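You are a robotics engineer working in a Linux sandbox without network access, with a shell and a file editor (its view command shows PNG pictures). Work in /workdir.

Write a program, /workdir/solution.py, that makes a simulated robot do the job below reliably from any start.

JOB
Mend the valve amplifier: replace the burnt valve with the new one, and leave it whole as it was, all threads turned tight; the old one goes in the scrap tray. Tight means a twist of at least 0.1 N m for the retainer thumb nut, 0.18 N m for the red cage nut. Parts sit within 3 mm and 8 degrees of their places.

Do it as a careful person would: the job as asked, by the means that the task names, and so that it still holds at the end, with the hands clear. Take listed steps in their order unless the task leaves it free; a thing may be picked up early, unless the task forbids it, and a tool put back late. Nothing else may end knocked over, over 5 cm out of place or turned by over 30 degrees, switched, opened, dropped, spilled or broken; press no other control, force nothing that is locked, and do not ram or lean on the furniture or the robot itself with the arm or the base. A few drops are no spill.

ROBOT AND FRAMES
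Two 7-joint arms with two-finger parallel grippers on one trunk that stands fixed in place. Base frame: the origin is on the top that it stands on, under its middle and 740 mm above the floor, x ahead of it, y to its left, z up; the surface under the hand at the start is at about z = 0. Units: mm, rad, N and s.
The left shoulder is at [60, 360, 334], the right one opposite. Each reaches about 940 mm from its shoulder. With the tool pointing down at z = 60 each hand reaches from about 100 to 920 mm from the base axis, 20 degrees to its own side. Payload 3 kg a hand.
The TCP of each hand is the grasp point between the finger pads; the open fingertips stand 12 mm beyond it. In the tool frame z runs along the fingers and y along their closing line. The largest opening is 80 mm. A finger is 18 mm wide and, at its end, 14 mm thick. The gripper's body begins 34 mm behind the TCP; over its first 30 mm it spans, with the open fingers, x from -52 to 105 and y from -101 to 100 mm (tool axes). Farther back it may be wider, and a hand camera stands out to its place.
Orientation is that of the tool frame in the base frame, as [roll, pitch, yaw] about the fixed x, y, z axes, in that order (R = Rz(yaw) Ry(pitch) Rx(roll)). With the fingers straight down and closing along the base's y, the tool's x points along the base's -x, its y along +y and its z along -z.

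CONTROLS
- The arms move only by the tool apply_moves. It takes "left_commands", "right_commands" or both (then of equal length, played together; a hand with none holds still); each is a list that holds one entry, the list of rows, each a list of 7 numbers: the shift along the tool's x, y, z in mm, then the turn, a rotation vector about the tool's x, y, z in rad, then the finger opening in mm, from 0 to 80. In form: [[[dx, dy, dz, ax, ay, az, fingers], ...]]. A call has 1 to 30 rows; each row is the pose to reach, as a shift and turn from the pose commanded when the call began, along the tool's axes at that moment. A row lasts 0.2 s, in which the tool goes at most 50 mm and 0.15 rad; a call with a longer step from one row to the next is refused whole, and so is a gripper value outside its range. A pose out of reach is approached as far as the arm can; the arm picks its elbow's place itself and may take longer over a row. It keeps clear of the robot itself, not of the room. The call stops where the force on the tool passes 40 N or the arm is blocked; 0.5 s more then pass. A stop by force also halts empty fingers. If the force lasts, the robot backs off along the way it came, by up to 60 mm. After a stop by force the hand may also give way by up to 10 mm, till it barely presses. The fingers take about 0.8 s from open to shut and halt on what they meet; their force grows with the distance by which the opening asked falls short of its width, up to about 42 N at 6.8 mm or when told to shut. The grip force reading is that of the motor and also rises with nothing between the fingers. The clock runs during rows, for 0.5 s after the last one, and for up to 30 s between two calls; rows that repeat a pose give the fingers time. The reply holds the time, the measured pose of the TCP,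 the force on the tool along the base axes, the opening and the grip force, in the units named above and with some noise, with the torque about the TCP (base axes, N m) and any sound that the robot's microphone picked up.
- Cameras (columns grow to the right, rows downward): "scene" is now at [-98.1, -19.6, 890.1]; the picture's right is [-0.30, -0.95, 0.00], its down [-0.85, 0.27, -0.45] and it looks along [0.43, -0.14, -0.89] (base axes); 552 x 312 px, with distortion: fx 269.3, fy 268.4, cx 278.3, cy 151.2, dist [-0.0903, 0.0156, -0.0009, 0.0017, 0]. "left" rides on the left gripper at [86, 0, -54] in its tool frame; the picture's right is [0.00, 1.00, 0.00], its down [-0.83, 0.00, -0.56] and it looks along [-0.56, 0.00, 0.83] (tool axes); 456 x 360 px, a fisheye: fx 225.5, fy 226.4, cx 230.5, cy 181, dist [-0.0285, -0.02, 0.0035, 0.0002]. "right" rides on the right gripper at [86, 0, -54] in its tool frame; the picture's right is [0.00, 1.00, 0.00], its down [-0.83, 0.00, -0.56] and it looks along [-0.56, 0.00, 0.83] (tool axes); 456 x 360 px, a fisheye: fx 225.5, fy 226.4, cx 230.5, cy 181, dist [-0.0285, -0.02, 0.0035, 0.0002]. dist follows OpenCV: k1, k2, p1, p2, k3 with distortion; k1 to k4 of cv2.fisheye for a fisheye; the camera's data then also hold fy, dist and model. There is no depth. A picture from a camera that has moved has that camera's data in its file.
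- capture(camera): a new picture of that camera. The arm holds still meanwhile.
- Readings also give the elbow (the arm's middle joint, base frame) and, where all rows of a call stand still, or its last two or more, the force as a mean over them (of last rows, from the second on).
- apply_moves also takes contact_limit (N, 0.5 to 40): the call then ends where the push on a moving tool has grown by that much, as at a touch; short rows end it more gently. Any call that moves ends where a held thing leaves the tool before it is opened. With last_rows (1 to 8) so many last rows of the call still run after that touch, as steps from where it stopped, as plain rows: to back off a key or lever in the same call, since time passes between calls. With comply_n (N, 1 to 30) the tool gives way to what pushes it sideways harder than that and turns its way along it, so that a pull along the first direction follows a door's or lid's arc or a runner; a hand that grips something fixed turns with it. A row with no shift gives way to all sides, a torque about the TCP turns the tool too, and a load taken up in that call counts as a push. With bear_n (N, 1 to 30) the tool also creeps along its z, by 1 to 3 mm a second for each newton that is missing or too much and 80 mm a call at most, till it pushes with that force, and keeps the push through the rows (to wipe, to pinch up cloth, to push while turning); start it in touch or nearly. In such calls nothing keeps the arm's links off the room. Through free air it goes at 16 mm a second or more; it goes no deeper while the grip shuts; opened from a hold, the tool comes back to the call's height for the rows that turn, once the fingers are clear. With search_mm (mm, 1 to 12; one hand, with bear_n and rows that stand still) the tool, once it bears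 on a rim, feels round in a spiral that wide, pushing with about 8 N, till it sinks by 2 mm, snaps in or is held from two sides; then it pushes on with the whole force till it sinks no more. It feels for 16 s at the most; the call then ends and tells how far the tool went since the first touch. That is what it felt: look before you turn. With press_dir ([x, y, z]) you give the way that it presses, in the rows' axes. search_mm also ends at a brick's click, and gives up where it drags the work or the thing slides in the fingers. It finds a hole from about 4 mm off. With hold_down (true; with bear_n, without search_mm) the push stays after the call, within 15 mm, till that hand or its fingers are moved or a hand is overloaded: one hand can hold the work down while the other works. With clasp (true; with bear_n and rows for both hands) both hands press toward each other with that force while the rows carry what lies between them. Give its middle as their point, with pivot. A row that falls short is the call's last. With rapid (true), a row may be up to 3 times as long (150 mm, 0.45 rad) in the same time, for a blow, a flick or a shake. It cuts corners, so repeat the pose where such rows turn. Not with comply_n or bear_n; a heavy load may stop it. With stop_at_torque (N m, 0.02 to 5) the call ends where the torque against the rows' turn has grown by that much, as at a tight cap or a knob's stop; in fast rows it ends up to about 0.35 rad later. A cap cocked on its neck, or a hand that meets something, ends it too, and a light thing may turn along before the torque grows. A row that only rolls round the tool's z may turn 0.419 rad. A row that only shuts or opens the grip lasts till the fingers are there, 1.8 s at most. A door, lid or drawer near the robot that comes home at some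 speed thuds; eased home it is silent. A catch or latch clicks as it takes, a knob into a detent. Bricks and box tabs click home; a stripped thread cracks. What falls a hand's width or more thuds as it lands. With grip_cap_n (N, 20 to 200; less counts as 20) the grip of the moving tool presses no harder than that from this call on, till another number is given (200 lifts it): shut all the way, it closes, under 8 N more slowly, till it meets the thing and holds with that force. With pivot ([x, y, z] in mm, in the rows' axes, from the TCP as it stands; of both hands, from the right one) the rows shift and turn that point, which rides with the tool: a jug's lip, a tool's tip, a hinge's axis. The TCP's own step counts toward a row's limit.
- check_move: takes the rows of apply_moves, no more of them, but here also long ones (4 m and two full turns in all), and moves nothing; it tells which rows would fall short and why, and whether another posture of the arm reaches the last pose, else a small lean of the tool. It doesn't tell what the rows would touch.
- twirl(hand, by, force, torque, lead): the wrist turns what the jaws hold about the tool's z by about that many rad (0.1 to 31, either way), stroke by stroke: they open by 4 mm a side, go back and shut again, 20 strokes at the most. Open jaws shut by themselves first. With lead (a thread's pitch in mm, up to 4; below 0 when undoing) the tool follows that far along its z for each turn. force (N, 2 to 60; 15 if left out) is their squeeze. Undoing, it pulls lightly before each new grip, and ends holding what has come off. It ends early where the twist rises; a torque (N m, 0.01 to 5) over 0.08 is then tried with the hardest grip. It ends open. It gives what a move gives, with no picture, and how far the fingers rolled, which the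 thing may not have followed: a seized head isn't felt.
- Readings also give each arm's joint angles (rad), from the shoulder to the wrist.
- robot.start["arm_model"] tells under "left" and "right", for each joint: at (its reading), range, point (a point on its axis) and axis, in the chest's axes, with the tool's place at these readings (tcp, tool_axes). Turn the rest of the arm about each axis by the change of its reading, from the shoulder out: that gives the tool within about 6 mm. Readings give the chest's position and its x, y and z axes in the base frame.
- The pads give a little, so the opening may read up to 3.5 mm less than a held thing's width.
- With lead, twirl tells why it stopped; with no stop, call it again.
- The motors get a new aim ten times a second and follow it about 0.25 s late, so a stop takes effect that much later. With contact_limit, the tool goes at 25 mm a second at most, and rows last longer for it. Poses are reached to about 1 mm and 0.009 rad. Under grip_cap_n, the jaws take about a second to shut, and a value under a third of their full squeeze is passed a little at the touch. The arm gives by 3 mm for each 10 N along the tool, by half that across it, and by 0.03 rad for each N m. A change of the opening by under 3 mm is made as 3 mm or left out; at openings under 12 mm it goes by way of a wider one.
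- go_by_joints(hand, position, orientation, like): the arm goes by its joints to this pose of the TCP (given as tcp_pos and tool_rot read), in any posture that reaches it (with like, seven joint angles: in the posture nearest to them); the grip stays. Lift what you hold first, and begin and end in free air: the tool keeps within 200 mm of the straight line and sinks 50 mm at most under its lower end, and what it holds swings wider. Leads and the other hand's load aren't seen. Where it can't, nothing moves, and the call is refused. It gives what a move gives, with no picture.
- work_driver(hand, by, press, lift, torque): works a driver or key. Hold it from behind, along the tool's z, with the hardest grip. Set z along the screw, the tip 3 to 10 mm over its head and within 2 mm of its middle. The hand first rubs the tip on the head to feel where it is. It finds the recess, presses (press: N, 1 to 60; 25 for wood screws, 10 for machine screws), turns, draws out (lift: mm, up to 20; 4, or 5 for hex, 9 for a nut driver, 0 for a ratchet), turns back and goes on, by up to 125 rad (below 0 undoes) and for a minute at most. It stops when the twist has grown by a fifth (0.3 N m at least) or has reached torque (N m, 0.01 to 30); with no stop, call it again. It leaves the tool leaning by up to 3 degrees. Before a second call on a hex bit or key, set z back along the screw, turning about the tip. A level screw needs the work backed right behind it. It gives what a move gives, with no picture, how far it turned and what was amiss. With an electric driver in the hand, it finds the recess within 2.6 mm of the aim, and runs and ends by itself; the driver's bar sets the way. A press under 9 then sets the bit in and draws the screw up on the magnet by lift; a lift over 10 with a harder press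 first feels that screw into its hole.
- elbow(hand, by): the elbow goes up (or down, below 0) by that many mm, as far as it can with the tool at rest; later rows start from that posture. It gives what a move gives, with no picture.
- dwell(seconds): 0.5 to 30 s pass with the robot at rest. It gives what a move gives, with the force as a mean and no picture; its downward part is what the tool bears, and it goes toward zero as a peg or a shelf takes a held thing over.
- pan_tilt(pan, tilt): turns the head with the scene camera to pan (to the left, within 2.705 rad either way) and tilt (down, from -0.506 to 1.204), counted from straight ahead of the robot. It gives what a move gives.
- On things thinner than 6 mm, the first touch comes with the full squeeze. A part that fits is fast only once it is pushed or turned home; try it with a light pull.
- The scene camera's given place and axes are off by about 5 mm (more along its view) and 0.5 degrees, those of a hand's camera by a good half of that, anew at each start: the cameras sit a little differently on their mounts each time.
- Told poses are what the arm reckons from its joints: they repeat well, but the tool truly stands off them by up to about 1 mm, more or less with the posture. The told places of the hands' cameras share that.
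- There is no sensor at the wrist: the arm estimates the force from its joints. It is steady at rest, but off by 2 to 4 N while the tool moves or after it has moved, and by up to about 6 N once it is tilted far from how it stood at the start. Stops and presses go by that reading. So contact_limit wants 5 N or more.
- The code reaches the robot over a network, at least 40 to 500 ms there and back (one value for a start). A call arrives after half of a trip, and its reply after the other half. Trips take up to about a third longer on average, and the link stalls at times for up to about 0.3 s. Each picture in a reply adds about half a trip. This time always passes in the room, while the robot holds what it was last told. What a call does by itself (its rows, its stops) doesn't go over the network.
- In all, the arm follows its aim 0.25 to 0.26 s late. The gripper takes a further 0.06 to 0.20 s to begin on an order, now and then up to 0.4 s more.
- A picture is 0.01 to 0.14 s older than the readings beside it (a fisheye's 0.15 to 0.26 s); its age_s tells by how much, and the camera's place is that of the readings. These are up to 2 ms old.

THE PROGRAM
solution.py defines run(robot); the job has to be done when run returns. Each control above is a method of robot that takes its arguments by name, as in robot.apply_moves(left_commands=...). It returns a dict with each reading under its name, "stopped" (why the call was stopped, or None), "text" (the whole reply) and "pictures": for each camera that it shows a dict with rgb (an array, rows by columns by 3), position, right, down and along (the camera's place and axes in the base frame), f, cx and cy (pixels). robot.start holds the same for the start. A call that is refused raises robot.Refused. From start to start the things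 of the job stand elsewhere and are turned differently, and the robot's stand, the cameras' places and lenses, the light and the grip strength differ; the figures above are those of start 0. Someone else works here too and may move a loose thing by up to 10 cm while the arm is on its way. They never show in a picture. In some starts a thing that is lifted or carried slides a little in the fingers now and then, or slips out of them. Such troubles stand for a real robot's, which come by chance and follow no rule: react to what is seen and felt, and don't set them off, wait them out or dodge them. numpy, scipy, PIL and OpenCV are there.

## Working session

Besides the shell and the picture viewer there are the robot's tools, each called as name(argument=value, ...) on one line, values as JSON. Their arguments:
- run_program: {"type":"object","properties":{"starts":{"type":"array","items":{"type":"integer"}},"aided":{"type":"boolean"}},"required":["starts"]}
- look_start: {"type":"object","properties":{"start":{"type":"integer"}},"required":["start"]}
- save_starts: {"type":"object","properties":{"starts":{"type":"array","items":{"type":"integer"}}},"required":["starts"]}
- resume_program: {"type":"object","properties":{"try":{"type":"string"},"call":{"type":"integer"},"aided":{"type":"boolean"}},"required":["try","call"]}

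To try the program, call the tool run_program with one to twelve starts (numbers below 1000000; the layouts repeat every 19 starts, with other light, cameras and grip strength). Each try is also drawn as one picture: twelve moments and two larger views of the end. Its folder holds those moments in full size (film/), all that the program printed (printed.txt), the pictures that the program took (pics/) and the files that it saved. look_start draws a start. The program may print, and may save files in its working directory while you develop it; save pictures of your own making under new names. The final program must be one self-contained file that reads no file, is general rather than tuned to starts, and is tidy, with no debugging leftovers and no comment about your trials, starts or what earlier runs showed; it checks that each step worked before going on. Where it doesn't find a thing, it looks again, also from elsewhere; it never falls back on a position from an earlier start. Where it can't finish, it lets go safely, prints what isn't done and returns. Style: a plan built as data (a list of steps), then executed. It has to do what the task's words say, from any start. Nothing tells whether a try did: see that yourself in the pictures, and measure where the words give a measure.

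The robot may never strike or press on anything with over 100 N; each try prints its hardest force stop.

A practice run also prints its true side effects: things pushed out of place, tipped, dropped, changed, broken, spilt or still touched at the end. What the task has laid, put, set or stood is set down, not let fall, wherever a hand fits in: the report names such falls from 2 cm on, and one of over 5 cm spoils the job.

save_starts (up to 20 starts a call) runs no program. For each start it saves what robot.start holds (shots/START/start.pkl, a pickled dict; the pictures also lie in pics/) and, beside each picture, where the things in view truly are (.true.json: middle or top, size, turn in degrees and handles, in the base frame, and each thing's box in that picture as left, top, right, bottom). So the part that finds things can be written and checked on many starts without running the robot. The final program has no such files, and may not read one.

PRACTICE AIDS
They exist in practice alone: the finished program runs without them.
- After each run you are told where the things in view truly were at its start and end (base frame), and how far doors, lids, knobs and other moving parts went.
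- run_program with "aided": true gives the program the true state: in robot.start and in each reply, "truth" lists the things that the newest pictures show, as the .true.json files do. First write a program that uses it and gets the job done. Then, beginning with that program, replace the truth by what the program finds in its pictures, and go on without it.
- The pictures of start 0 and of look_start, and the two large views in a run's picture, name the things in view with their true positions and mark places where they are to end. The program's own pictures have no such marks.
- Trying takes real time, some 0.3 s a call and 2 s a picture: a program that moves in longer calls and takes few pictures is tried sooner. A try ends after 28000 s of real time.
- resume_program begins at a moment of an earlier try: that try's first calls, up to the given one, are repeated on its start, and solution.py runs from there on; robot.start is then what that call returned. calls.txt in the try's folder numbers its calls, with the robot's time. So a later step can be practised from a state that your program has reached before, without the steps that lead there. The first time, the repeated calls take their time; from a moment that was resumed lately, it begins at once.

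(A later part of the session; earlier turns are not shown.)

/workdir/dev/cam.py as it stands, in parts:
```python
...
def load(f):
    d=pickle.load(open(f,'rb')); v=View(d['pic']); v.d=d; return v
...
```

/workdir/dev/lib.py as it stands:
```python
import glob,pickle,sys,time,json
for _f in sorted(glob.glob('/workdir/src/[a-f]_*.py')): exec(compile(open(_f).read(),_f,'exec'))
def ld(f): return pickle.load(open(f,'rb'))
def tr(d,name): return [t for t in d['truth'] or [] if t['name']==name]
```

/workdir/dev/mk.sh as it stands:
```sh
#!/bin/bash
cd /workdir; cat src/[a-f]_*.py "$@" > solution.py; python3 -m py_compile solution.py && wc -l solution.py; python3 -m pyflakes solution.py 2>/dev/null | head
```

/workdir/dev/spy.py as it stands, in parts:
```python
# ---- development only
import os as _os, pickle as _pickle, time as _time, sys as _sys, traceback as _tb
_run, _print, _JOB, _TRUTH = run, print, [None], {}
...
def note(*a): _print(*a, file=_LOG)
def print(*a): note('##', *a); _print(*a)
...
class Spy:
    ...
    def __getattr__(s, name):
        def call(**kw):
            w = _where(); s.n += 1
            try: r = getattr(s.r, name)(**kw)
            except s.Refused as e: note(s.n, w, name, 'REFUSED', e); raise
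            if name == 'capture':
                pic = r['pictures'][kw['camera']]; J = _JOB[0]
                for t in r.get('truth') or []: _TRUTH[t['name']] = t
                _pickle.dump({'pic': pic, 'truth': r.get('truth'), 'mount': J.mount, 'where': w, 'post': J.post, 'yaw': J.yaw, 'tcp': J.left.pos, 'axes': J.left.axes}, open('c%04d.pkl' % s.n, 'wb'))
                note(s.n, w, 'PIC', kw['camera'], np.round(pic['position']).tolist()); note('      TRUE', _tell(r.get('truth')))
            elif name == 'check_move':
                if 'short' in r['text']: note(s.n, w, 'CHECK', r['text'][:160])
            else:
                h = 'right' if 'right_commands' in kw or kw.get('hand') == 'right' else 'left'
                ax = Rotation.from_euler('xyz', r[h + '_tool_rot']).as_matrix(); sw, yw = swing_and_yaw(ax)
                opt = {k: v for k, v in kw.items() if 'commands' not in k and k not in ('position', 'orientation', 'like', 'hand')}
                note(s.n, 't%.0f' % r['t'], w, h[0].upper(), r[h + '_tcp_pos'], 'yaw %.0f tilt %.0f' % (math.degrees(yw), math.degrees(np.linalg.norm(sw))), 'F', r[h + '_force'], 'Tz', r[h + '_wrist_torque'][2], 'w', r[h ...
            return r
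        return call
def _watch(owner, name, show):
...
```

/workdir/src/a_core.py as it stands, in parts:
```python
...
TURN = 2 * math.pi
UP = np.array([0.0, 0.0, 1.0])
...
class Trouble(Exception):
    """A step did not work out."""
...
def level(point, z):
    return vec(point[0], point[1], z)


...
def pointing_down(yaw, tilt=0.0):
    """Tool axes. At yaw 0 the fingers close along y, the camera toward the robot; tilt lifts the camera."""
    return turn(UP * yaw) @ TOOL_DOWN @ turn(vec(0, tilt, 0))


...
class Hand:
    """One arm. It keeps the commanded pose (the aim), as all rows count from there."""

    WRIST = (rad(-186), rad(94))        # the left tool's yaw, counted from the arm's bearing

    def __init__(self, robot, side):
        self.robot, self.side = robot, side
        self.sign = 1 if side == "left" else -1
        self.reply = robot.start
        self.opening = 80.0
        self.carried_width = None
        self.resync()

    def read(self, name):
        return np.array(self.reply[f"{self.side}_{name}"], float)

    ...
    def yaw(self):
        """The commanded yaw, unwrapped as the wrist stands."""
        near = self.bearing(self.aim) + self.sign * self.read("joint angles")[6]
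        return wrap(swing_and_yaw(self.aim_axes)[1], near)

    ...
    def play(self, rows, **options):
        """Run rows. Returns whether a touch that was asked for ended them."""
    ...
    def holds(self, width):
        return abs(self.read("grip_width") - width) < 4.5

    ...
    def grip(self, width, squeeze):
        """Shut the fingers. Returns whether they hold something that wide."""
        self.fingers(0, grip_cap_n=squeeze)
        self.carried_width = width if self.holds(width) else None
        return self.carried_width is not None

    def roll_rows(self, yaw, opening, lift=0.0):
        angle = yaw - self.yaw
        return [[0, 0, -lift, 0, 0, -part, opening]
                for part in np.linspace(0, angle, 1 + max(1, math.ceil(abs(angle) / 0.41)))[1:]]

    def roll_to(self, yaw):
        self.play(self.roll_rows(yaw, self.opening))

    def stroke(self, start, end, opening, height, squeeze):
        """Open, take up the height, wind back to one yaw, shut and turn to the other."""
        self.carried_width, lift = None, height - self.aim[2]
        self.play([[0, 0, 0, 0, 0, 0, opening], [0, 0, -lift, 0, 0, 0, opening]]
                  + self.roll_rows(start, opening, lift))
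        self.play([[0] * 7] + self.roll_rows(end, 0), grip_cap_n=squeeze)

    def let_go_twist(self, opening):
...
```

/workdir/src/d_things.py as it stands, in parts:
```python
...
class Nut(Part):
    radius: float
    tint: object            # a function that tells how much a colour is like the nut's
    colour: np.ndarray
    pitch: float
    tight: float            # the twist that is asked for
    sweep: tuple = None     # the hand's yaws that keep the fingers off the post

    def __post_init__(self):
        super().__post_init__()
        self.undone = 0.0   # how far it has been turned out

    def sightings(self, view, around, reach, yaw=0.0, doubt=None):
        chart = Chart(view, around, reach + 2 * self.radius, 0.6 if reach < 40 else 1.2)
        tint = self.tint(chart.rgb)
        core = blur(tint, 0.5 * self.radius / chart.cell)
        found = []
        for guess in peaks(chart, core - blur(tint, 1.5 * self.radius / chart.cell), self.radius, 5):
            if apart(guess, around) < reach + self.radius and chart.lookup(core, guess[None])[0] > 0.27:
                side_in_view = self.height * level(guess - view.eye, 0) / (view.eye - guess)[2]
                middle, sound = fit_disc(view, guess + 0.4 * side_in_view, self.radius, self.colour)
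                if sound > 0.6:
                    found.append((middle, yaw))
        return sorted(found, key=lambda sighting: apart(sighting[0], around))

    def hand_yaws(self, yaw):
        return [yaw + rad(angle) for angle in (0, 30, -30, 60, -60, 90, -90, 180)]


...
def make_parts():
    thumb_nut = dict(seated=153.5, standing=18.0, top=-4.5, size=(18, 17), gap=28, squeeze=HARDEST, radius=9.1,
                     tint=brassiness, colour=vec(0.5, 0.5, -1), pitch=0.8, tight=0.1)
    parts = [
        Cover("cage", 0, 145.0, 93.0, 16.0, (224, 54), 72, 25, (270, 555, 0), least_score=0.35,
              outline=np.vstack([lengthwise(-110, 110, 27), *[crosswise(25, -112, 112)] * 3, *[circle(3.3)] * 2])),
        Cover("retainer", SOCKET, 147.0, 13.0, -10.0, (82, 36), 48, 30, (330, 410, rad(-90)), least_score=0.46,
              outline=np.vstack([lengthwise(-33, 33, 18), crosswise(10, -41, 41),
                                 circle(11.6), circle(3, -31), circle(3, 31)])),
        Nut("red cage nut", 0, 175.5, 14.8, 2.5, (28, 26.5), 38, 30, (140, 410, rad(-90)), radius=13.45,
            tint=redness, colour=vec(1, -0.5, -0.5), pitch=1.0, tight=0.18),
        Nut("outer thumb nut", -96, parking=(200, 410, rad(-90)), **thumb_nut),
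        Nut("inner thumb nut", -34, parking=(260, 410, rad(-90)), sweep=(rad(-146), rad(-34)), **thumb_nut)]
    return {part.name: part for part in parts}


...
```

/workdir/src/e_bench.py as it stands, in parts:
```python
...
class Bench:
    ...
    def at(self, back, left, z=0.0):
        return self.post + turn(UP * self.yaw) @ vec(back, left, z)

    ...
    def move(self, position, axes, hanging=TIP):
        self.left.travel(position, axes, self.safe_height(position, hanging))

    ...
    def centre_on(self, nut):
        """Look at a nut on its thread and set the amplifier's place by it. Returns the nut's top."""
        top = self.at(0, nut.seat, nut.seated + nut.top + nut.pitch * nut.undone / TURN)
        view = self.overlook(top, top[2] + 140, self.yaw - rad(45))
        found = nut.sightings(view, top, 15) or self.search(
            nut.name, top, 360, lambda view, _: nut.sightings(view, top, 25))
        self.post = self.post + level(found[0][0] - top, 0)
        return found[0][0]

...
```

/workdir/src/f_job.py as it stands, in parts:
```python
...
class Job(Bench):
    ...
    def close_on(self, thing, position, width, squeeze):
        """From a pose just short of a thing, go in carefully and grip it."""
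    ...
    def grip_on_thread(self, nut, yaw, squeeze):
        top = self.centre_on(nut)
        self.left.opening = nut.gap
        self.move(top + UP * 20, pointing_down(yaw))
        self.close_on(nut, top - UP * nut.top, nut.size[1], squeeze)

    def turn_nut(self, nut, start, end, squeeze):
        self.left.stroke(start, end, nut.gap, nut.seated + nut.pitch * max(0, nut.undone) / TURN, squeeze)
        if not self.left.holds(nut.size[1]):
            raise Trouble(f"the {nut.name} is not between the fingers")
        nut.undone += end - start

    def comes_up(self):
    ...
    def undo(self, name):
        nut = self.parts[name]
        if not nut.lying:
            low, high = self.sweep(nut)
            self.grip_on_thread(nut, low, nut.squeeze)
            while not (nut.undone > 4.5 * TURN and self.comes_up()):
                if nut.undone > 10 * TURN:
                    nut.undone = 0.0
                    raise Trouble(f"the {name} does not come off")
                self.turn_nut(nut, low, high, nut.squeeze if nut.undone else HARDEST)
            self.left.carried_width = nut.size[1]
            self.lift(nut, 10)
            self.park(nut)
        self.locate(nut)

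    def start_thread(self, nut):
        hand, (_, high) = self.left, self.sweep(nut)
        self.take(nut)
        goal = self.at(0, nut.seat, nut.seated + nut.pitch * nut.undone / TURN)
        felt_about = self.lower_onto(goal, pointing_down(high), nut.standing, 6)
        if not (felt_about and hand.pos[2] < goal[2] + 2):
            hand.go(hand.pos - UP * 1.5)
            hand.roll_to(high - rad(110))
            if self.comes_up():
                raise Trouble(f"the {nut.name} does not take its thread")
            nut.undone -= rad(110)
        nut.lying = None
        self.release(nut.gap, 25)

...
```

```bash
cd /workdir && sed -n 75,126p dev/e8.py; grep -n "A \|B " runs/011_start0/log*.txt runs/011_start0/printed.txt 2>/dev/null | head -30 | cut -c1-220; python3 - <<'EOF'
exec(open('/workdir/dev/lib.py').read())
d=ld('runs/013_start0/c0099.pkl')
for t in d['truth'] or []: print({k:v for k,v in t.items() if k!='box'})
EOF
```

```text
    E=[0,0.5,1.0,1.5,2.0,2.5][START%6]; off=E*heading(START*1.1); print('OFFSET',off)
    spots={n:N+[dx,400,0] for n,dx in (('red',140),('nutA',200),('nutB',260),('ret',330))}
    P0=N+[0,0,175.5]
    t0=unscrew(L,P0,lo,hi,38,1.0,1.0,'red',30); zred=L.aim[2]-3.5
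    L.go(L.aim+[0,0,20],step=5); snap(L,'red_up'); tell('red')
    pr=set_down(L,spots['red'],rad(-90),14.5,'red',40); tell('red')
    L.opening=70; L.travel(N+[0,0,215],pointing_down(rad(-90)),215); snap(L,'cage_look'); L.place(N+[0,0,147]); snap(L,'cage_at'); L.fingers(0,grip_cap_n=200); show(L,'cage'); snap(L,'cage_ref')
    L.go(N+[0,0,285],step=14); snap(L,'cage_up'); tell('cage'); show(L)
    pc=set_down(L,N+[270,562,0],0,95,'cage',75,285); tell('cage')
    V=N+[0,-65,0]; L.opening=80
    L.travel(V+[0,0,230],pointing_down(0),230); snap(L,'in0')
    L.go(V+[0,0,200],pointing_down(rad(-180))); snap(L,'in1')
    PA=N+[0,-96,157.7]; PB=N+[0,-34,157.7]
    loA,hiA=L.yaw_range(PA)
    tA=unscrew(L,PA,loA,hiA,26,0.8,0,'nutA',200); L.go(L.aim+[0,0,20],step=5); snap(L,'nutA_up'); tell('nut0','nut1')
    pA=set_down(L,spots['nutA'],rad(-90),15.5,'nutA',30); tell('nut0','nut1')
    loB,hiB=rad(-146),rad(-34)
    tB=unscrew(L,PB,loB,hiB,26,0.8,0,'nutB',200); L.go(L.aim+[0,0,20],step=5); snap(L,'nutB_up'); tell('nut0','nut1')
    pB=set_down(L,spots['nutB'],rad(-90),15.5,'nutB',30); tell('nut0','nut1')
    L.opening=48; L.travel(V+[0,0,200],pointing_down(rad(-90)),215); snap(L,'ret_look'); L.place(V+[0,0,147.5]); L.fingers(0,grip_cap_n=30); show(L,'ret'); snap(L,'ret_ref')
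    L.go(V+[0,0,185],step=5); snap(L,'ret_up'); tell('retainer')
    pT=set_down(L,spots['ret'],rad(-90),13.5,'ret',50); tell('valve retainer')
    L.opening=42; L.travel(V+[0,0,200],pointing_down(0),215); snap(L,'old0'); L.go(V+[0,0,185],pointing_down(rad(-45))); snap(L,'old1')
    L.place(V+[0,0,122]); show(L,'old at'); L.fingers(0,grip_cap_n=200); show(L,'old'); snap(L,'old_ref')
    for k in range(7): L.go(L.aim+[0,0,3]); show(L,'pull')
    L.go(V+[0,0,160],step=10); snap(L,'old_up'); tell('burnt')
    L.go(V+[0,0,250],step=20); L.go(V+[40,-45,250]); snap(L,'socket'); L.go(V+[0,0,250])
    dy=rad([0,4,8,12,-6,-10,-16,0][START%8]); print('YAW OFF',math.degrees(dy))
    L.go(V+off+[0,0,150],pointing_down(rad(-45)+dy),step=25); L.place(V+off+[0,0,143]); snap(L,'old_above'); tell('burnt')
    for k in range(9):
        L.go(L.aim+[0,0,-3]); show(L,'push')
        if L.read('force')[2]>22: break
    if L.pos[2]>124:
        L.go(L.pos); L.play([[0,0,0,0,0,0,0]]*3,bear_n=22,search_mm=4); show(L,'search')
    snap(L,'old_in'); tell('burnt')
    if L.pos[2]>124:
        L.go(V+[0,0,150]); L.go(V+[0,0,150],pointing_down(rad(-45))); L.place(V+[0,0,143]); L.go(V+[0,0,116],step=3); show(L,'again')
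    L.go(L.pos); L.fingers(42); L.go(V+[0,0,185],step=20); snap(L,'old_done'); tell('burnt')
    pick(L,pT,rad(-90),50,'ret',30); L.travel(V+[0,0,185],pointing_down(rad(-90)),215,step=35); L.place(V+off+[0,0,168]); snap(L,'ret_above'); tell('valve retainer')
    L.go(V+off+[0,0,146],step=3); show(L,'ret on')
    if L.pos[2]>150:
        L.go(L.pos); L.play([[0,0,0,0,0,0,0]]*3,bear_n=6,search_mm=4); show(L,'search')
    L.go(L.pos); L.fingers(48); L.go(V+[0,0,200],step=20); snap(L,'ret_done'); tell('valve retainer')
    pick(L,pA,rad(-90),30,'nutA',200); screw_on(L,PA,157.7,loA,hiA,26,0,'nutA',tA,off,25)
    pick(L,pB,rad(-90),30,'nutB',200); screw_on(L,PB,157.7,loB,hiB,26,0,'nutB',tB,off,25)
    pick(L,pc,0,75,'cage',200,230); L.travel(N+[0,0,285],pointing_down(rad(-90)),285,step=35); snap(L,'cage_above'); tell('valve cage')
    L.go(N+off+[0,0,175],step=20); L.place(N+off+[0,0,168]); snap(L,'cage_near'); tell('valve cage'); L.go(N+off+[0,0,145],step=3); show(L,'cage on')
    if L.pos[2]>149:
        L.go(L.pos); L.play([[0,0,0,0,0,0,0]]*3,bear_n=8,search_mm=4); show(L,'search')
    L.go(L.pos); L.fingers(70); L.go(N+[0,0,215],step=30); snap(L,'cage_done'); tell('valve cage')
    pick(L,pr,rad(-90),40,'red',30); screw_on(L,P0,zred,lo,hi,38,1.0,'red',t0,off,25)
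    L.go(N+[0,0,260]); snap(L,'end'); tell('valve','nut'); print('real',_time.time()-_T0)
runs/011_start0/printed.txt:23:nutA at t 189.6 l [304.0, -184.7, 157.6] d [0.0, -0.1, -0.0] yaw -251.8 F [0.5, 2.5, 1.8] Tz 0.24 w 26.2 0.1  
runs/011_start0/printed.txt:25:nutA 0.78 t 195.8 l [303.0, -183.9, 158.4] d [-1.0, 0.7, 0.8] yaw 28.2 F [-1.3, 2.2, 1.5] Tz 0.04 w 15.7 42.3  
runs/011_start0/printed.txt:26:nutA 1.56 t 202.6 l [304.4, -183.4, 158.9] d [0.4, 1.2, 1.3] yaw 28.2 F [0.5, 6.0, 2.0] Tz 0.05 w 15.7 42.2  
runs/011_start0/printed.txt:27:nutA 2.33 t 209.8 l [303.4, -183.8, 158.5] d [-0.6, 0.8, 0.9] yaw 28.2 F [0.0, 6.6, 0.7] Tz 0.06 w 16.1 42.7  
runs/011_start0/printed.txt:28:nutA 3.11 t 217.1 l [303.3, -184.0, 158.7] d [-0.7, 0.6, 1.1] yaw 28.2 F [-1.5, 3.5, 3.5] Tz 0.08 w 16.8 41.6  
runs/011_start0/printed.txt:29:nutA 3.89 t 224.1 l [303.4, -183.9, 158.7] d [-0.6, 0.7, 1.1] yaw 28.2 F [-1.0, 2.4, 2.0] Tz -0.01 w 16.4 42.3  
runs/011_start0/printed.txt:30:nutA 4.67 t 231.3 l [303.7, -183.7, 158.2] d [-0.3, 0.9, -2.9] yaw 28.2 F [-1.9, 5.3, -6.7] Tz 0.06 w 15.7 42.0  
runs/011_start0/printed.txt:31:nutA 5.44 t 238.8 l [303.9, -183.6, 158.8] d [-0.1, 1.0, -2.3] yaw 28.2 F [0.2, 3.0, -8.2] Tz 0.0 w 15.7 42.1  
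runs/011_start0/printed.txt:32:nutA 6.22 t 246.0 l [303.9, -184.0, 161.0] d [-0.1, 0.6, -0.1] yaw 28.2 F [0.6, 3.8, 0.0] Tz -0.04 w 16.1 42.0  
runs/011_start0/printed.txt:35:nutA over t 254.2 l [503.2, 312.3, 55.8] d [-0.8, 0.3, 0.3] yaw -90.0 F [0.1, 1.9, -0.7] Tz 0.11 w 16.1 42.1  
runs/011_start0/printed.txt:36:nutA down t 265.9 l [504.0, 311.5, 18.2] d [0.0, -0.5, 4.2] yaw -90.0 F [0.0, 0.2, 9.9] Tz 0.15 w 16.1 41.7  
runs/011_start0/printed.txt:38:nutB at t 279.2 l [304.1, -122.1, 157.6] d [0.1, -0.1, -0.1] yaw -146.0 F [-0.4, 1.5, 0.2] Tz 0.07 w 25.9 0.1  
runs/011_start0/printed.txt:40:nutB 0.31 t 283.8 l [304.2, -121.7, 158.0] d [0.2, 0.3, 0.3] yaw -34.0 F [1.0, 3.2, 0.2] Tz 0.07 w 16.1 42.0  
runs/011_start0/printed.txt:41:nutB 0.62 t 288.0 l [304.4, -121.6, 158.4] d [0.4, 0.4, 0.7] yaw -34.0 F [-0.5, 2.7, 3.7] Tz 0.08 w 16.1 41.9  
runs/011_start0/printed.txt:42:nutB 0.93 t 292.1 l [304.6, -121.9, 157.8] d [0.6, 0.1, 0.1] yaw -34.0 F [0.6, 1.7, 0.1] Tz 0.08 w 16.1 42.3  
runs/011_start0/printed.txt:43:nutB 1.24 t 296.3 l [304.8, -121.9, 158.6] d [0.8, 0.1, 0.9] yaw -34.0 F [3.7, 0.7, 1.7] Tz -0.02 w 16.1 41.5  
runs/011_start0/printed.txt:44:nutB 1.56 t 300.3 l [304.5, -121.7, 158.4] d [0.5, 0.3, 0.7] yaw -34.0 F [-0.6, 3.3, 2.8] Tz 0.03 w 16.1 41.7  
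runs/011_start0/printed.txt:45:nutB 1.87 t 304.5 l [304.5, -121.6, 158.1] d [0.5, 0.4, 0.4] yaw -34.0 F [-0.3, 3.9, 1.4] Tz 0.04 w 16.1 41.8  
runs/011_start0/printed.txt:46:nutB 2.18 t 308.5 l [304.8, -121.9, 157.8] d [0.8, 0.1, 0.1] yaw -34.0 F [0.7, 4.6, 0.7] Tz 0.01 w 16.4 42.7  
runs/011_start0/printed.txt:47:nutB 2.49 t 312.7 l [304.4, -121.7, 158.3] d [0.4, 0.3, 0.6] yaw -34.0 F [-0.3, 3.4, 1.7] Tz -0.02 w 16.1 41.7  
runs/011_start0/printed.txt:48:nutB 2.80 t 316.9 l [304.6, -121.8, 158.3] d [0.6, 0.2, 0.6] yaw -34.0 F [0.3, 1.8, -1.1] Tz 0.1 w 16.4 42.1  
runs/011_start0/printed.txt:49:nutB 3.11 t 320.9 l [304.7, -121.9, 158.2] d [0.7, 0.1, 0.5] yaw -34.0 F [-0.5, 2.6, 0.7] Tz -0.03 w 16.1 41.7  
runs/011_start0/printed.txt:50:nutB 3.42 t 325.5 l [304.0, -121.5, 158.6] d [0.0, 0.5, 0.9] yaw -34.0 F [-1.7, 1.9, 2.2] Tz -0.01 w 16.4 41.9  
runs/011_start0/printed.txt:51:nutB 3.73 t 329.7 l [304.3, -121.7, 158.7] d [0.3, 0.3, 1.0] yaw -34.0 F [-1.6, 4.6, 2.4] Tz 0.09 w 15.7 41.8  
runs/011_start0/printed.txt:52:nutB 4.04 t 333.9 l [304.1, -121.6, 158.5] d [0.1, 0.4, -2.7] yaw -34.0 F [1.6, 0.0, -7.6] Tz 0.03 w 16.8 42.3  
runs/011_start0/printed.txt:53:nutB 4.36 t 338.3 l [304.4, -121.7, 158.3] d [0.4, 0.3, -2.9] yaw -34.0 F [3.6, -2.1, -6.7] Tz 0.05 w 15.7 41.5  
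runs/011_start0/printed.txt:54:nutB 4.67 t 342.9 l [304.4, -121.8, 158.3] d [0.4, 0.2, -2.9] yaw -34.0 F [4.1, -2.1, -9.1] Tz 0.01 w 16.8 41.6  
runs/011_start0/printed.txt:55:nutB 4.98 t 347.5 l [304.5, -121.7, 157.9] d [0.5, 0.3, -3.3] yaw -34.0 F [0.6, -0.3, -8.4] Tz 0.03 w 15.7 42.1  
runs/011_start0/printed.txt:56:nutB 5.29 t 352.2 l [304.4, -121.9, 158.6] d [0.4, 0.1, -2.6] yaw -34.0 F [0.5, 0.5, -4.6] Tz 0.08 w 16.8 41.8  
runs/011_start0/printed.txt:57:nutB 5.60 t 356.8 l [304.8, -122.1, 158.4] d [0.8, -0.1, -2.8] yaw -34.0 F [-0.4, 2.0, -7.0] Tz -0.04 w 15.7 41.9  
{'name': 'valve retainer', 'centre': [304.0, -153.0, 139.0], 'size': [82.0, 36.0, 10.0], 'yaw': -90.0, 'tilt': 0, 'foot_top_z': [134.0, 144.0]}
{'name': 'valve cage', 'centre': [574.0, 452.0, 55.0], 'size': [224.0, 54.0, 109.0], 'yaw': 0.0, 'tilt': 0, 'foot_top_z': [0.0, 109.0]}
{'name': 'new valve', 'centre': [383.0, -320.0, 15.0], 'size': [32.0, 32.0, 85.0], 'yaw': -158.0, 'tilt': 93, 'foot_top_z': [-8.0, 38.0]}
{'name': 'retainer thumb nut', 'centre': [304.0, -122.0, 142.0], 'size': [18.0, 18.0, 13.0], 'yaw': -90.0, 'tilt': 0, 'foot_top_z': [136.0, 149.0]}
{'name': 'retainer thumb nut', 'centre': [304.0, -184.0, 142.0], 'size': [18.0, 18.0, 13.0], 'yaw': -90.0, 'tilt': 0, 'foot_top_z': [136.0, 149.0]}
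{'name': 'red cage nut', 'centre': [444.0, 322.0, 9.0], 'size': [28.0, 28.0, 17.0], 'yaw': -107.0, 'tilt': 0, 'foot_top_z': [0.0, 17.0]}
{'name': 'burnt valve', 'centre': [304.0, -153.0, 96.0], 'size': [32.0, 32.0, 85.0], 'yaw': -90.0, 'tilt': 0, 'foot_top_z': [53.0, 139.0]}
{'name': 'scrap', 'top': [283.0, 161.0, 4.0], 'size': [104.0, 124.0], 'yaw': -114.0}
{'name': 'valve holding block', 'centre': [316.0, -295.0, 11.0], 'size': [60.0, 60.0, 21.0], 'yaw': -90.0, 'tilt': 0, 'foot_top_z': [0.0, 21.0]}
{'name': 'valve amplifier', 'centre': [349.0, -90.0, 87.0], 'size': [250.0, 175.0, 174.0], 'yaw': -90.0, 'tilt': 0, 'foot_top_z': [0.0, 174.0]}
{'name': 'valve amplifier tone knob', 'centre': [253.0, -85.0, 32.0], 'handles': [[251.0, -85.0, 32.0]], 'moves': 'turns', 'axis': [1.0, 0.0, 0.0], 'pivot': [261.0, -85.0, 32.0], 'now': 0.0, 'shut_open': [0.0, 300.0]}
{'name': 'leaflet', 'centre': [599.0, -154.0, 133.0], 'size': [420.0, 193.0, 265.0], 'yaw': -87.0, 'tilt': 0, 'foot_top_z': [0.0, 265.0]}
{'name': 'valve amplifier volume knob', 'centre': [253.0, -28.0, 32.0], 'handles': [[251.0, -28.0, 32.0]], 'moves': 'turns', 'axis': [1.0, 0.0, 0.0], 'pivot': [261.0, -28.0, 32.0], 'now': 0.0, 'shut_open': [0.0, 300.0]}
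{'name': 'red bar magnet', 'centre': [421.0, -433.0, 13.0], 'size': [74.0, 11.0, 10.0], 'yaw': -90.0, 'tilt': 0, 'foot_top_z': [8.0, 18.0]}
{'name': 'brass base plate', 'centre': [348.0, -485.0, 31.0], 'size': [144.0, 50.0, 32.0], 'yaw': -90.0, 'tilt': 0, 'foot_top_z': [15.0, 47.0]}
{'name': 'cover board', 'centre': [331.0, -485.0, 8.0], 'size': [190.0, 240.0, 15.0], 'yaw': -90.0, 'tilt': 0, 'foot_top_z': [0.0, 15.0]}
```

```bash
cd /workdir && cat > dev/show.py <<'EOF'
import sys,pickle,numpy as np,cv2
from PIL import Image
out,cols,scale=sys.argv[1],int(sys.argv[2]),float(sys.argv[3])
ims=[]
for f in sys.argv[4:]:
    d=pickle.load(open(f,'rb')); im=np.ascontiguousarray(d['pic']['rgb']).astype(np.uint8)
    im=cv2.resize(im,(int(456*scale),int(360*scale)),interpolation=cv2.INTER_CUBIC)
    cv2.putText(im,f.split('/')[-2][:3]+f.split('/')[-2][9:]+' '+f[-8:-4],(3,14),0,0.5,(255,255,0),1); ims.append(im)
while len(ims)%cols: ims.append(ims[0]*0)
Image.fromarray(np.vstack([np.hstack(ims[i:i+cols]) for i in range(0,len(ims),cols)])).save(out)
EOF
python3 dev/show.py dev/o.png 3 1 runs/013_start0/c00{04,19,24,83,88,99}.pkl
```

```text
(no output)
```

View /workdir/dev/o.png

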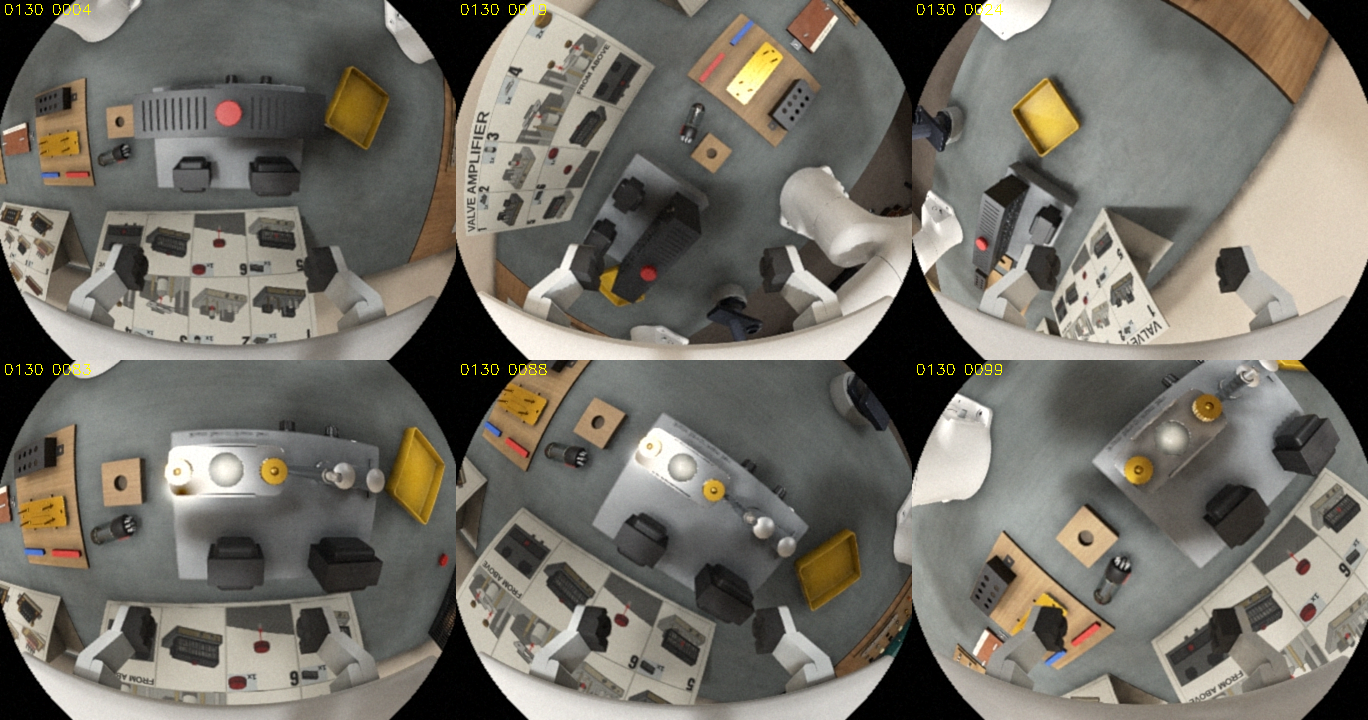

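```bash
cd /workdir && python3 - <<'EOF'
import re
def sub(f,a,b):
    s=open(f).read(); assert s.count(a)==1,(f,a,s.count(a)); open(f,'w').write(s.replace(a,b))
sub('src/a_core.py','''    def stroke(self, start, end, opening, height, squeeze):
        """Open, take up the height, wind back to one yaw, shut and turn to the other."""
        self.carried_width, lift = None, height - self.aim[2]
        self.play([[0, 0, 0, 0, 0, 0, opening], [0, 0, -lift, 0, 0, 0, opening]]
                  + self.roll_rows(start, opening, lift))
        self.play([[0] * 7] + self.roll_rows(end, 0), grip_cap_n=squeeze)
''','''    def wind_back(self, yaw, opening, height):
        """Open, take up the height and roll to a yaw."""
        self.carried_width, lift = None, height - self.aim[2]
        self.play([[0, 0, 0, 0, 0, 0, opening], [0, 0, -lift, 0, 0, 0, opening]]
                  + self.roll_rows(yaw, opening, lift), stop_at_torque=self.CAUGHT)
        if np.linalg.norm(self.pos - self.aim) > 2.5:
            raise Trouble("the open fingers catch on something")
''')
sub('src/a_core.py','''        self.play(self.roll_rows(yaw, self.opening))
''','''        self.play(self.roll_rows(yaw, self.opening), stop_at_torque=self.CAUGHT)
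''')
sub('src/a_core.py','''counted from the arm's bearing
''','''counted from the arm's bearing
    CAUGHT = 0.75                       # no roll needs this much torque
''')
sub('src/d_things.py','''    sweep: tuple = None     # the hand's yaws that keep the fingers off the post

    def __post_init__(self):
        super().__post_init__()
        self.undone = 0.0   # how far it has been turned out
''','''    lowest: float = 0.0     # the height that keeps the turning fingers off what lies below
    sweep: tuple = None     # the hand's yaws that keep them off the post

    def __post_init__(self):
        super().__post_init__()
        self.undone = 0.0   # how far it has been turned out

    @property
    def on_thread(self):
        return self.seated + self.pitch * max(0, self.undone) / TURN
''')
sub('src/d_things.py','pitch=0.8, tight=0.1)','pitch=0.8, tight=0.1, lowest=157.7)')
sub('src/d_things.py','(224, 54), 72, 25, (270, 555, 0), least_score=0.35','(224, 54), 72, 25, (270, 555, 0), least_score=0.25')
sub('src/e_bench.py','nut.seated + nut.top + nut.pitch * nut.undone / TURN)','nut.on_thread + nut.top)')
sub('src/f_job.py','''        self.close_on(nut, top - UP * nut.top, nut.size[1], squeeze)

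    def turn_nut(self, nut, start, end, squeeze):
        self.left.stroke(start, end, nut.gap, nut.seated + nut.pitch * max(0, nut.undone) / TURN, squeeze)
        if not self.left.holds(nut.size[1]):
            raise Trouble(f"the {nut.name} is not between the fingers")
        nut.undone += end - start
''','''        self.close_on(nut, level(top, max(nut.lowest, nut.on_thread)), nut.size[1], squeeze)

    def turn_nut(self, nut, start, end, squeeze):
        hand = self.left
        hand.wind_back(start, nut.gap, max(nut.lowest, nut.on_thread))
        if not hand.grip(nut.size[1], squeeze):
            raise Trouble(f"the {nut.name} is not between the fingers")
        hand.roll_to(end)
        nut.undone += end - start
''')
sub('src/f_job.py','''            self.left.carried_width = nut.size[1]
''','')
sub('src/f_job.py','goal = self.at(0, nut.seat, nut.seated + nut.pitch * nut.undone / TURN)','goal = self.at(0, nut.seat, nut.on_thread)')
sub('src/f_job.py','self.move(top + UP * 20, pointing_down(yaw))','self.move(top + UP * 22, pointing_down(yaw))')
sub('dev/spy.py',"""            return r
        return call""","""                extra = [l for l in r['text'].splitlines() if l.strip() and not _re.match(r'^(t|left_[a-z_ ]+|right_[a-z_ ]+|chest [a-z]+|head pan, tilt): ', l)]
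                key = _re.sub(r'[-0-9.]+', '#', ' '.join(extra))[:120]
                if key not in _SEEN: _SEEN.add(key); note('      TEXT', ' | '.join(extra)[:400])
            return r
        return call""")
sub('dev/spy.py',"import os as _os,","_SEEN = set()\nimport re as _re, os as _os,")
EOF
dev/mk.sh dev/spy.py dev/x1.py
```

```text
1512 solution.py
```

run_program(starts=[0,1,3,9,12], aided=true)

```text
start 0: the program ran to its end; ended at 1507 s after 717 calls; force stops 0; side effects: none; picture: runs/014_start0/film.png
truly, at the start (base frame, mm): valve cage middle [304.0, -88.0, 107.0], turned -90.0 degrees; new valve middle [383.0, -320.0, 15.0], turned -158.0 degrees; red cage nut middle [304.0, -88.0, 170.0], turned -90.0 degrees; burnt valve middle [304.0, -153.0, 96.0], turned -90.0 degrees; scrap top [283.0, 161.0, 4.0], turned -114.0 degrees; leaflet middle [599.0, -154.0, 133.0], turned -87.0 degrees; valve amplifier middle [349.0, -90.0, 87.0], turned -90.0 degrees; red bar magnet middle [421.0, -433.0, 13.0], turned -90.0 degrees; valve holding block middle [316.0, -295.0, 11.0], turned -90.0 degrees; brass base plate middle [348.0, -485.0, 31.0], turned -90.0 degrees
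truly, at the end (base frame, mm): valve cage middle [302.0, -87.0, 107.0], turned -91.0 degrees; red cage nut middle [302.0, -87.0, 170.0], turned -50.0 degrees; burnt valve middle [285.0, 165.0, 19.0], turned -53.0 degrees; scrap top [283.0, 161.0, 4.0], turned -114.0 degrees; valve amplifier middle [346.0, -90.0, 87.0], turned -91.0 degrees; valve amplifier tone knob middle [251.0, -84.0, 32.0], turned to 0.0 degrees (shut 0.0, open 300.0); valve amplifier volume knob middle [252.0, -27.0, 32.0], turned to 0.0 degrees (shut 0.0, open 300.0); valve holding block middle [316.0, -295.0, 11.0], turned -90.0 degrees; leaflet middle [599.0, -154.0, 133.0], turned -87.0 degrees; pickup cover middle [248.0, -485.0, 25.0], turned -90.0 degrees; brass base plate middle [348.0, -485.0, 31.0], turned -90.0 degrees; scrap tray middle [283.0, 161.0, 15.0], turned -114.0 degrees; blue bar magnet middle [421.0, -537.0, 13.0], turned -90.0 degrees; cover board middle [331.0, -485.0, 8.0], turned -90.0 degrees; red bar magnet middle [421.0, -433.0, 13.0], turned -90.0 degrees
truly, parts that move: valve amplifier tone knob turns from 0 (shut) to 300 (open) degrees: 0 at the start, 0 to 0 on the way, 0 at the end; valve amplifier volume knob turns from 0 (shut) to 300 (open) degrees: 0 at the start, 0 to 0 on the way, 0 at the end
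Mishap: the left hand lost what it held.
Mishap: the left hand lost what it held.
The amplifier is mended.

start 1: the program ran to its end; ended at 671 s after 336 calls; force stops 0; side effects: none; picture: runs/014_start1/film.png
truly, at the start (base frame, mm): valve cage middle [254.0, 112.0, 107.0], turned -90.0 degrees; new valve middle [226.0, -117.0, 15.0], turned 110.0 degrees; red cage nut middle [254.0, 112.0, 170.0], turned -90.0 degrees; burnt valve middle [254.0, 47.0, 96.0], turned -90.0 degrees; scrap top [265.0, 389.0, 4.0], turned -87.0 degrees; leaflet middle [517.0, 113.0, 133.0], turned -94.0 degrees; scrap tray middle [265.0, 389.0, 15.0], turned -87.0 degrees
truly, at the end (base frame, mm): valve retainer middle [582.0, 523.0, 5.0], turned -90.0 degrees; valve cage middle [521.0, 661.0, 55.0], turned -1.0 degrees; new valve middle [227.0, -111.0, 15.0], turned 119.0 degrees; retainer thumb nut middle [511.0, 524.0, 7.0], turned -45.0 degrees; red cage nut middle [390.0, 520.0, 9.0], turned 158.0 degrees; burnt valve middle [255.0, 388.0, 19.0], turned -70.0 degrees; scrap top [265.0, 389.0, 4.0], turned -87.0 degrees; valve holding block middle [212.0, -67.0, 11.0], turned -67.0 degrees; pickup cover middle [198.0, -285.0, 25.0], turned -90.0 degrees; brass base plate middle [298.0, -285.0, 31.0], turned -90.0 degrees; red bar magnet middle [371.0, -233.0, 13.0], turned -90.0 degrees; cover board middle [281.0, -285.0, 8.0], turned -90.0 degrees; valve amplifier middle [298.0, 110.0, 87.0], turned -90.0 degrees; valve amplifier tone knob middle [203.0, 115.0, 32.0], turned to 0.0 degrees (shut 0.0, open 300.0); blue bar magnet middle [371.0, -337.0, 13.0], turned -90.0 degrees; black coil middle [306.0, -725.0, 15.0], turned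 -90.0 degrees
truly, parts that move: valve amplifier tone knob turns from 0 (shut) to 300 (open) degrees: 0 at the start, 0 to 0 on the way, 0 at the end; valve amplifier volume knob turns from 0 (shut) to 300 (open) degrees: 0 at the start, 0 to 0 on the way, 0 at the end
Mishap: stopped in row 1 (left hand): the held thing left the tool; the commanded pose is now the measured one.
Mishap: stopped in row 1 (left hand): the held thing left the tool; the commanded pose is now the measured one.
Mishap: stopped in row 1 (left hand): the held thing left the tool; the commanded pose is now the measured one.
Mishap: stopped in row 1 (left hand): the held thing left the tool; the commanded pose is now the measured one.
Not done: plug in the new valve; put the retainer back; tighten the outer thumb nut; tighten the inner thumb nut; find the thumb nuts again; put the cage back; tighten the red cage nut.

start 3: the program ran to its end; ended at 928 s after 447 calls; force stops 0; side effects: none; picture: runs/014_start3/film.png
truly, at the start (base frame, mm): valve cage middle [304.0, -88.0, 107.0], turned -90.0 degrees; new valve middle [205.0, -142.0, 15.0], turned -129.0 degrees; red cage nut middle [304.0, -88.0, 170.0], turned -90.0 degrees; scrap top [354.0, 178.0, 4.0], turned -90.0 degrees; leaflet middle [586.0, -97.0, 133.0], turned -99.0 degrees; red bar magnet middle [421.0, -433.0, 13.0], turned -90.0 degrees; valve holding block middle [316.0, -295.0, 11.0], turned -90.0 degrees; brass base plate middle [348.0, -485.0, 31.0], turned -90.0 degrees; blue bar magnet middle [421.0, -537.0, 13.0], turned -90.0 degrees; cover board middle [331.0, -485.0, 8.0], turned -90.0 degrees; pickup cover middle [248.0, -485.0, 25.0], turned -90.0 degrees; valve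 amplifier middle [349.0, -90.0, 87.0], turned -90.0 degrees
truly, at the end (base frame, mm): valve retainer middle [354.0, -78.0, 57.0], turned 119.0 degrees; valve cage middle [573.0, 459.0, 55.0], turned -2.0 degrees; new valve middle [303.0, -153.0, 96.0], turned -72.0 degrees; retainer thumb nut middle [565.0, 321.0, 7.0], turned -69.0 degrees; retainer thumb nut middle [504.0, 321.0, 7.0], turned 158.0 degrees; red cage nut middle [445.0, 321.0, 9.0], turned 158.0 degrees; burnt valve middle [345.0, 176.0, 19.0], turned -69.0 degrees; scrap top [354.0, 178.0, 4.0], turned -90.0 degrees; valve amplifier middle [348.0, -90.0, 87.0], turned -90.0 degrees; leaflet middle [586.0, -97.0, 133.0], turned -99.0 degrees; valve amplifier volume knob middle [253.0, -28.0, 32.0], turned to 0.0 degrees (shut 0.0, open 300.0); valve amplifier tone knob middle [253.0, -85.0, 32.0], turned to 0.0 degrees (shut 0.0, open 300.0); scrap tray middle [354.0, 178.0, 15.0], turned -90.0 degrees; pickup cover middle [248.0, -485.0, 25.0], turned -90.0 degrees; brass base plate middle [348.0, -485.0, 31.0], turned -90.0 degrees; blue bar magnet middle [421.0, -537.0, 13.0], turned -90.0 degrees
truly, parts that move: valve amplifier tone knob turns from 0 (shut) to 300 (open) degrees: 0 at the start, 0 to 0 on the way, 0 at the end; valve amplifier volume knob turns from 0 (shut) to 300 (open) degrees: 0 at the start, 0 to 0 on the way, 0 at the end
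Mishap: the left hand lost what it held.
Mishap: the retainer is not found.
Mishap: the retainer is not found.
Mishap: the retainer is not found.
Not done: put the retainer back; tighten the outer thumb nut; tighten the inner thumb nut; find the thumb nuts again; put the cage back; tighten the red cage nut.

start 9: the program ran to its end; ended at 711 s after 351 calls; force stops 0; side effects: none; picture: runs/014_start9/film.png
truly, at the start (base frame, mm): valve cage middle [304.0, 12.0, 107.0], turned -90.0 degrees; new valve middle [374.0, -184.0, 15.0], turned 168.0 degrees; red cage nut middle [304.0, 12.0, 170.0], turned -90.0 degrees; burnt valve middle [304.0, -53.0, 96.0], turned -90.0 degrees; scrap top [334.0, 224.0, 4.0], turned -89.0 degrees; leaflet middle [579.0, -41.0, 133.0], turned -97.0 degrees; red bar magnet middle [421.0, -333.0, 13.0], turned -90.0 degrees; blue bar magnet middle [421.0, -437.0, 13.0], turned -90.0 degrees; valve holding block middle [316.0, -195.0, 11.0], turned -90.0 degrees; brass base plate middle [348.0, -385.0, 31.0], turned -90.0 degrees
truly, at the end (base frame, mm): valve retainer middle [636.0, 421.0, 5.0], turned -90.0 degrees; valve cage middle [572.0, 557.0, 55.0], turned -1.0 degrees; new valve middle [379.0, -231.0, 15.0], turned 170.0 degrees; retainer thumb nut middle [567.0, 420.0, 7.0], turned -67.0 degrees; retainer thumb nut middle [506.0, 421.0, 7.0], turned 158.0 degrees; red cage nut middle [443.0, 421.0, 9.0], turned -142.0 degrees; burnt valve middle [330.0, 217.0, 19.0], turned -33.0 degrees; red bar magnet middle [421.0, -333.0, 13.0], turned -90.0 degrees; valve holding block middle [316.0, -195.0, 11.0], turned -90.0 degrees; brass base plate middle [348.0, -385.0, 31.0], turned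 -90.0 degrees; pickup cover middle [248.0, -385.0, 25.0], turned -90.0 degrees; cover board middle [331.0, -385.0, 8.0], turned -90.0 degrees; blue bar magnet middle [421.0, -437.0, 13.0], turned -90.0 degrees; leaflet middle [579.0, -41.0, 133.0], turned -97.0 degrees; valve amplifier middle [348.0, 10.0, 87.0], turned -90.0 degrees; valve amplifier tone knob middle [253.0, 15.0, 32.0], turned to 0.0 degrees (shut 0.0, open 300.0)
truly, parts that move: valve amplifier tone knob turns from 0 (shut) to 300 (open) degrees: 0 at the start, 0 to 0 on the way, 0 at the end; valve amplifier volume knob turns from 0 (shut) to 300 (open) degrees: 0 at the start, 0 to 0 on the way, 0 at the end
Mishap: it found no way there; nothing moved.
Mishap: it found no way there; nothing moved.
Mishap: it found no way there; nothing moved.
Mishap: it found no way there; nothing moved.
Not done: plug in the new valve; put the retainer back; tighten the outer thumb nut; tighten the inner thumb nut; find the thumb nuts again; put the cage back; tighten the red cage nut.

start 12: the program ran to its end; ended at 1296 s after 717 calls; force stops 0; side effects: none; picture: runs/014_start12/film.png
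truly, at the start (base frame, mm): valve cage middle [304.0, 12.0, 107.0], turned -90.0 degrees; new valve middle [226.0, -14.0, 15.0], turned -8.0 degrees; red cage nut middle [304.0, 12.0, 170.0], turned -90.0 degrees; burnt valve middle [304.0, -53.0, 96.0], turned -90.0 degrees; scrap top [318.0, 279.0, 4.0], turned -102.0 degrees; leaflet middle [590.0, -46.0, 133.0], turned -84.0 degrees
truly, at the end (base frame, mm): valve cage middle [303.0, 13.0, 107.0], turned -90.0 degrees; red cage nut middle [304.0, 12.0, 170.0], turned -62.0 degrees; burnt valve middle [312.0, 275.0, 19.0], turned -42.0 degrees; scrap top [318.0, 279.0, 4.0], turned -102.0 degrees; valve amplifier middle [348.0, 10.0, 87.0], turned -90.0 degrees; valve amplifier tone knob middle [253.0, 15.0, 32.0], turned to 0.0 degrees (shut 0.0, open 300.0); valve amplifier volume knob middle [253.0, 72.0, 32.0], turned to 0.0 degrees (shut 0.0, open 300.0); leaflet middle [590.0, -46.0, 133.0], turned -84.0 degrees; valve holding block middle [316.0, -195.0, 11.0], turned -90.0 degrees; scrap tray middle [318.0, 279.0, 15.0], turned -102.0 degrees; pickup cover middle [248.0, -385.0, 25.0], turned -90.0 degrees; blue bar magnet middle [421.0, -437.0, 13.0], turned -90.0 degrees; brass base plate middle [348.0, -385.0, 31.0], turned -90.0 degrees; leaflet middle [620.0, -610.0, 133.0], turned -90.0 degrees; black coil middle [356.0, -825.0, 15.0], turned -90.0 degrees
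truly, parts that move: valve amplifier tone knob turns from 0 (shut) to 300 (open) degrees: 0 at the start, 0 to 0 on the way, 0 at the end; valve amplifier volume knob turns from 0 (shut) to 300 (open) degrees: 0 at the start, 0 to 0 on the way, 0 at the end
The amplifier is mended.
```

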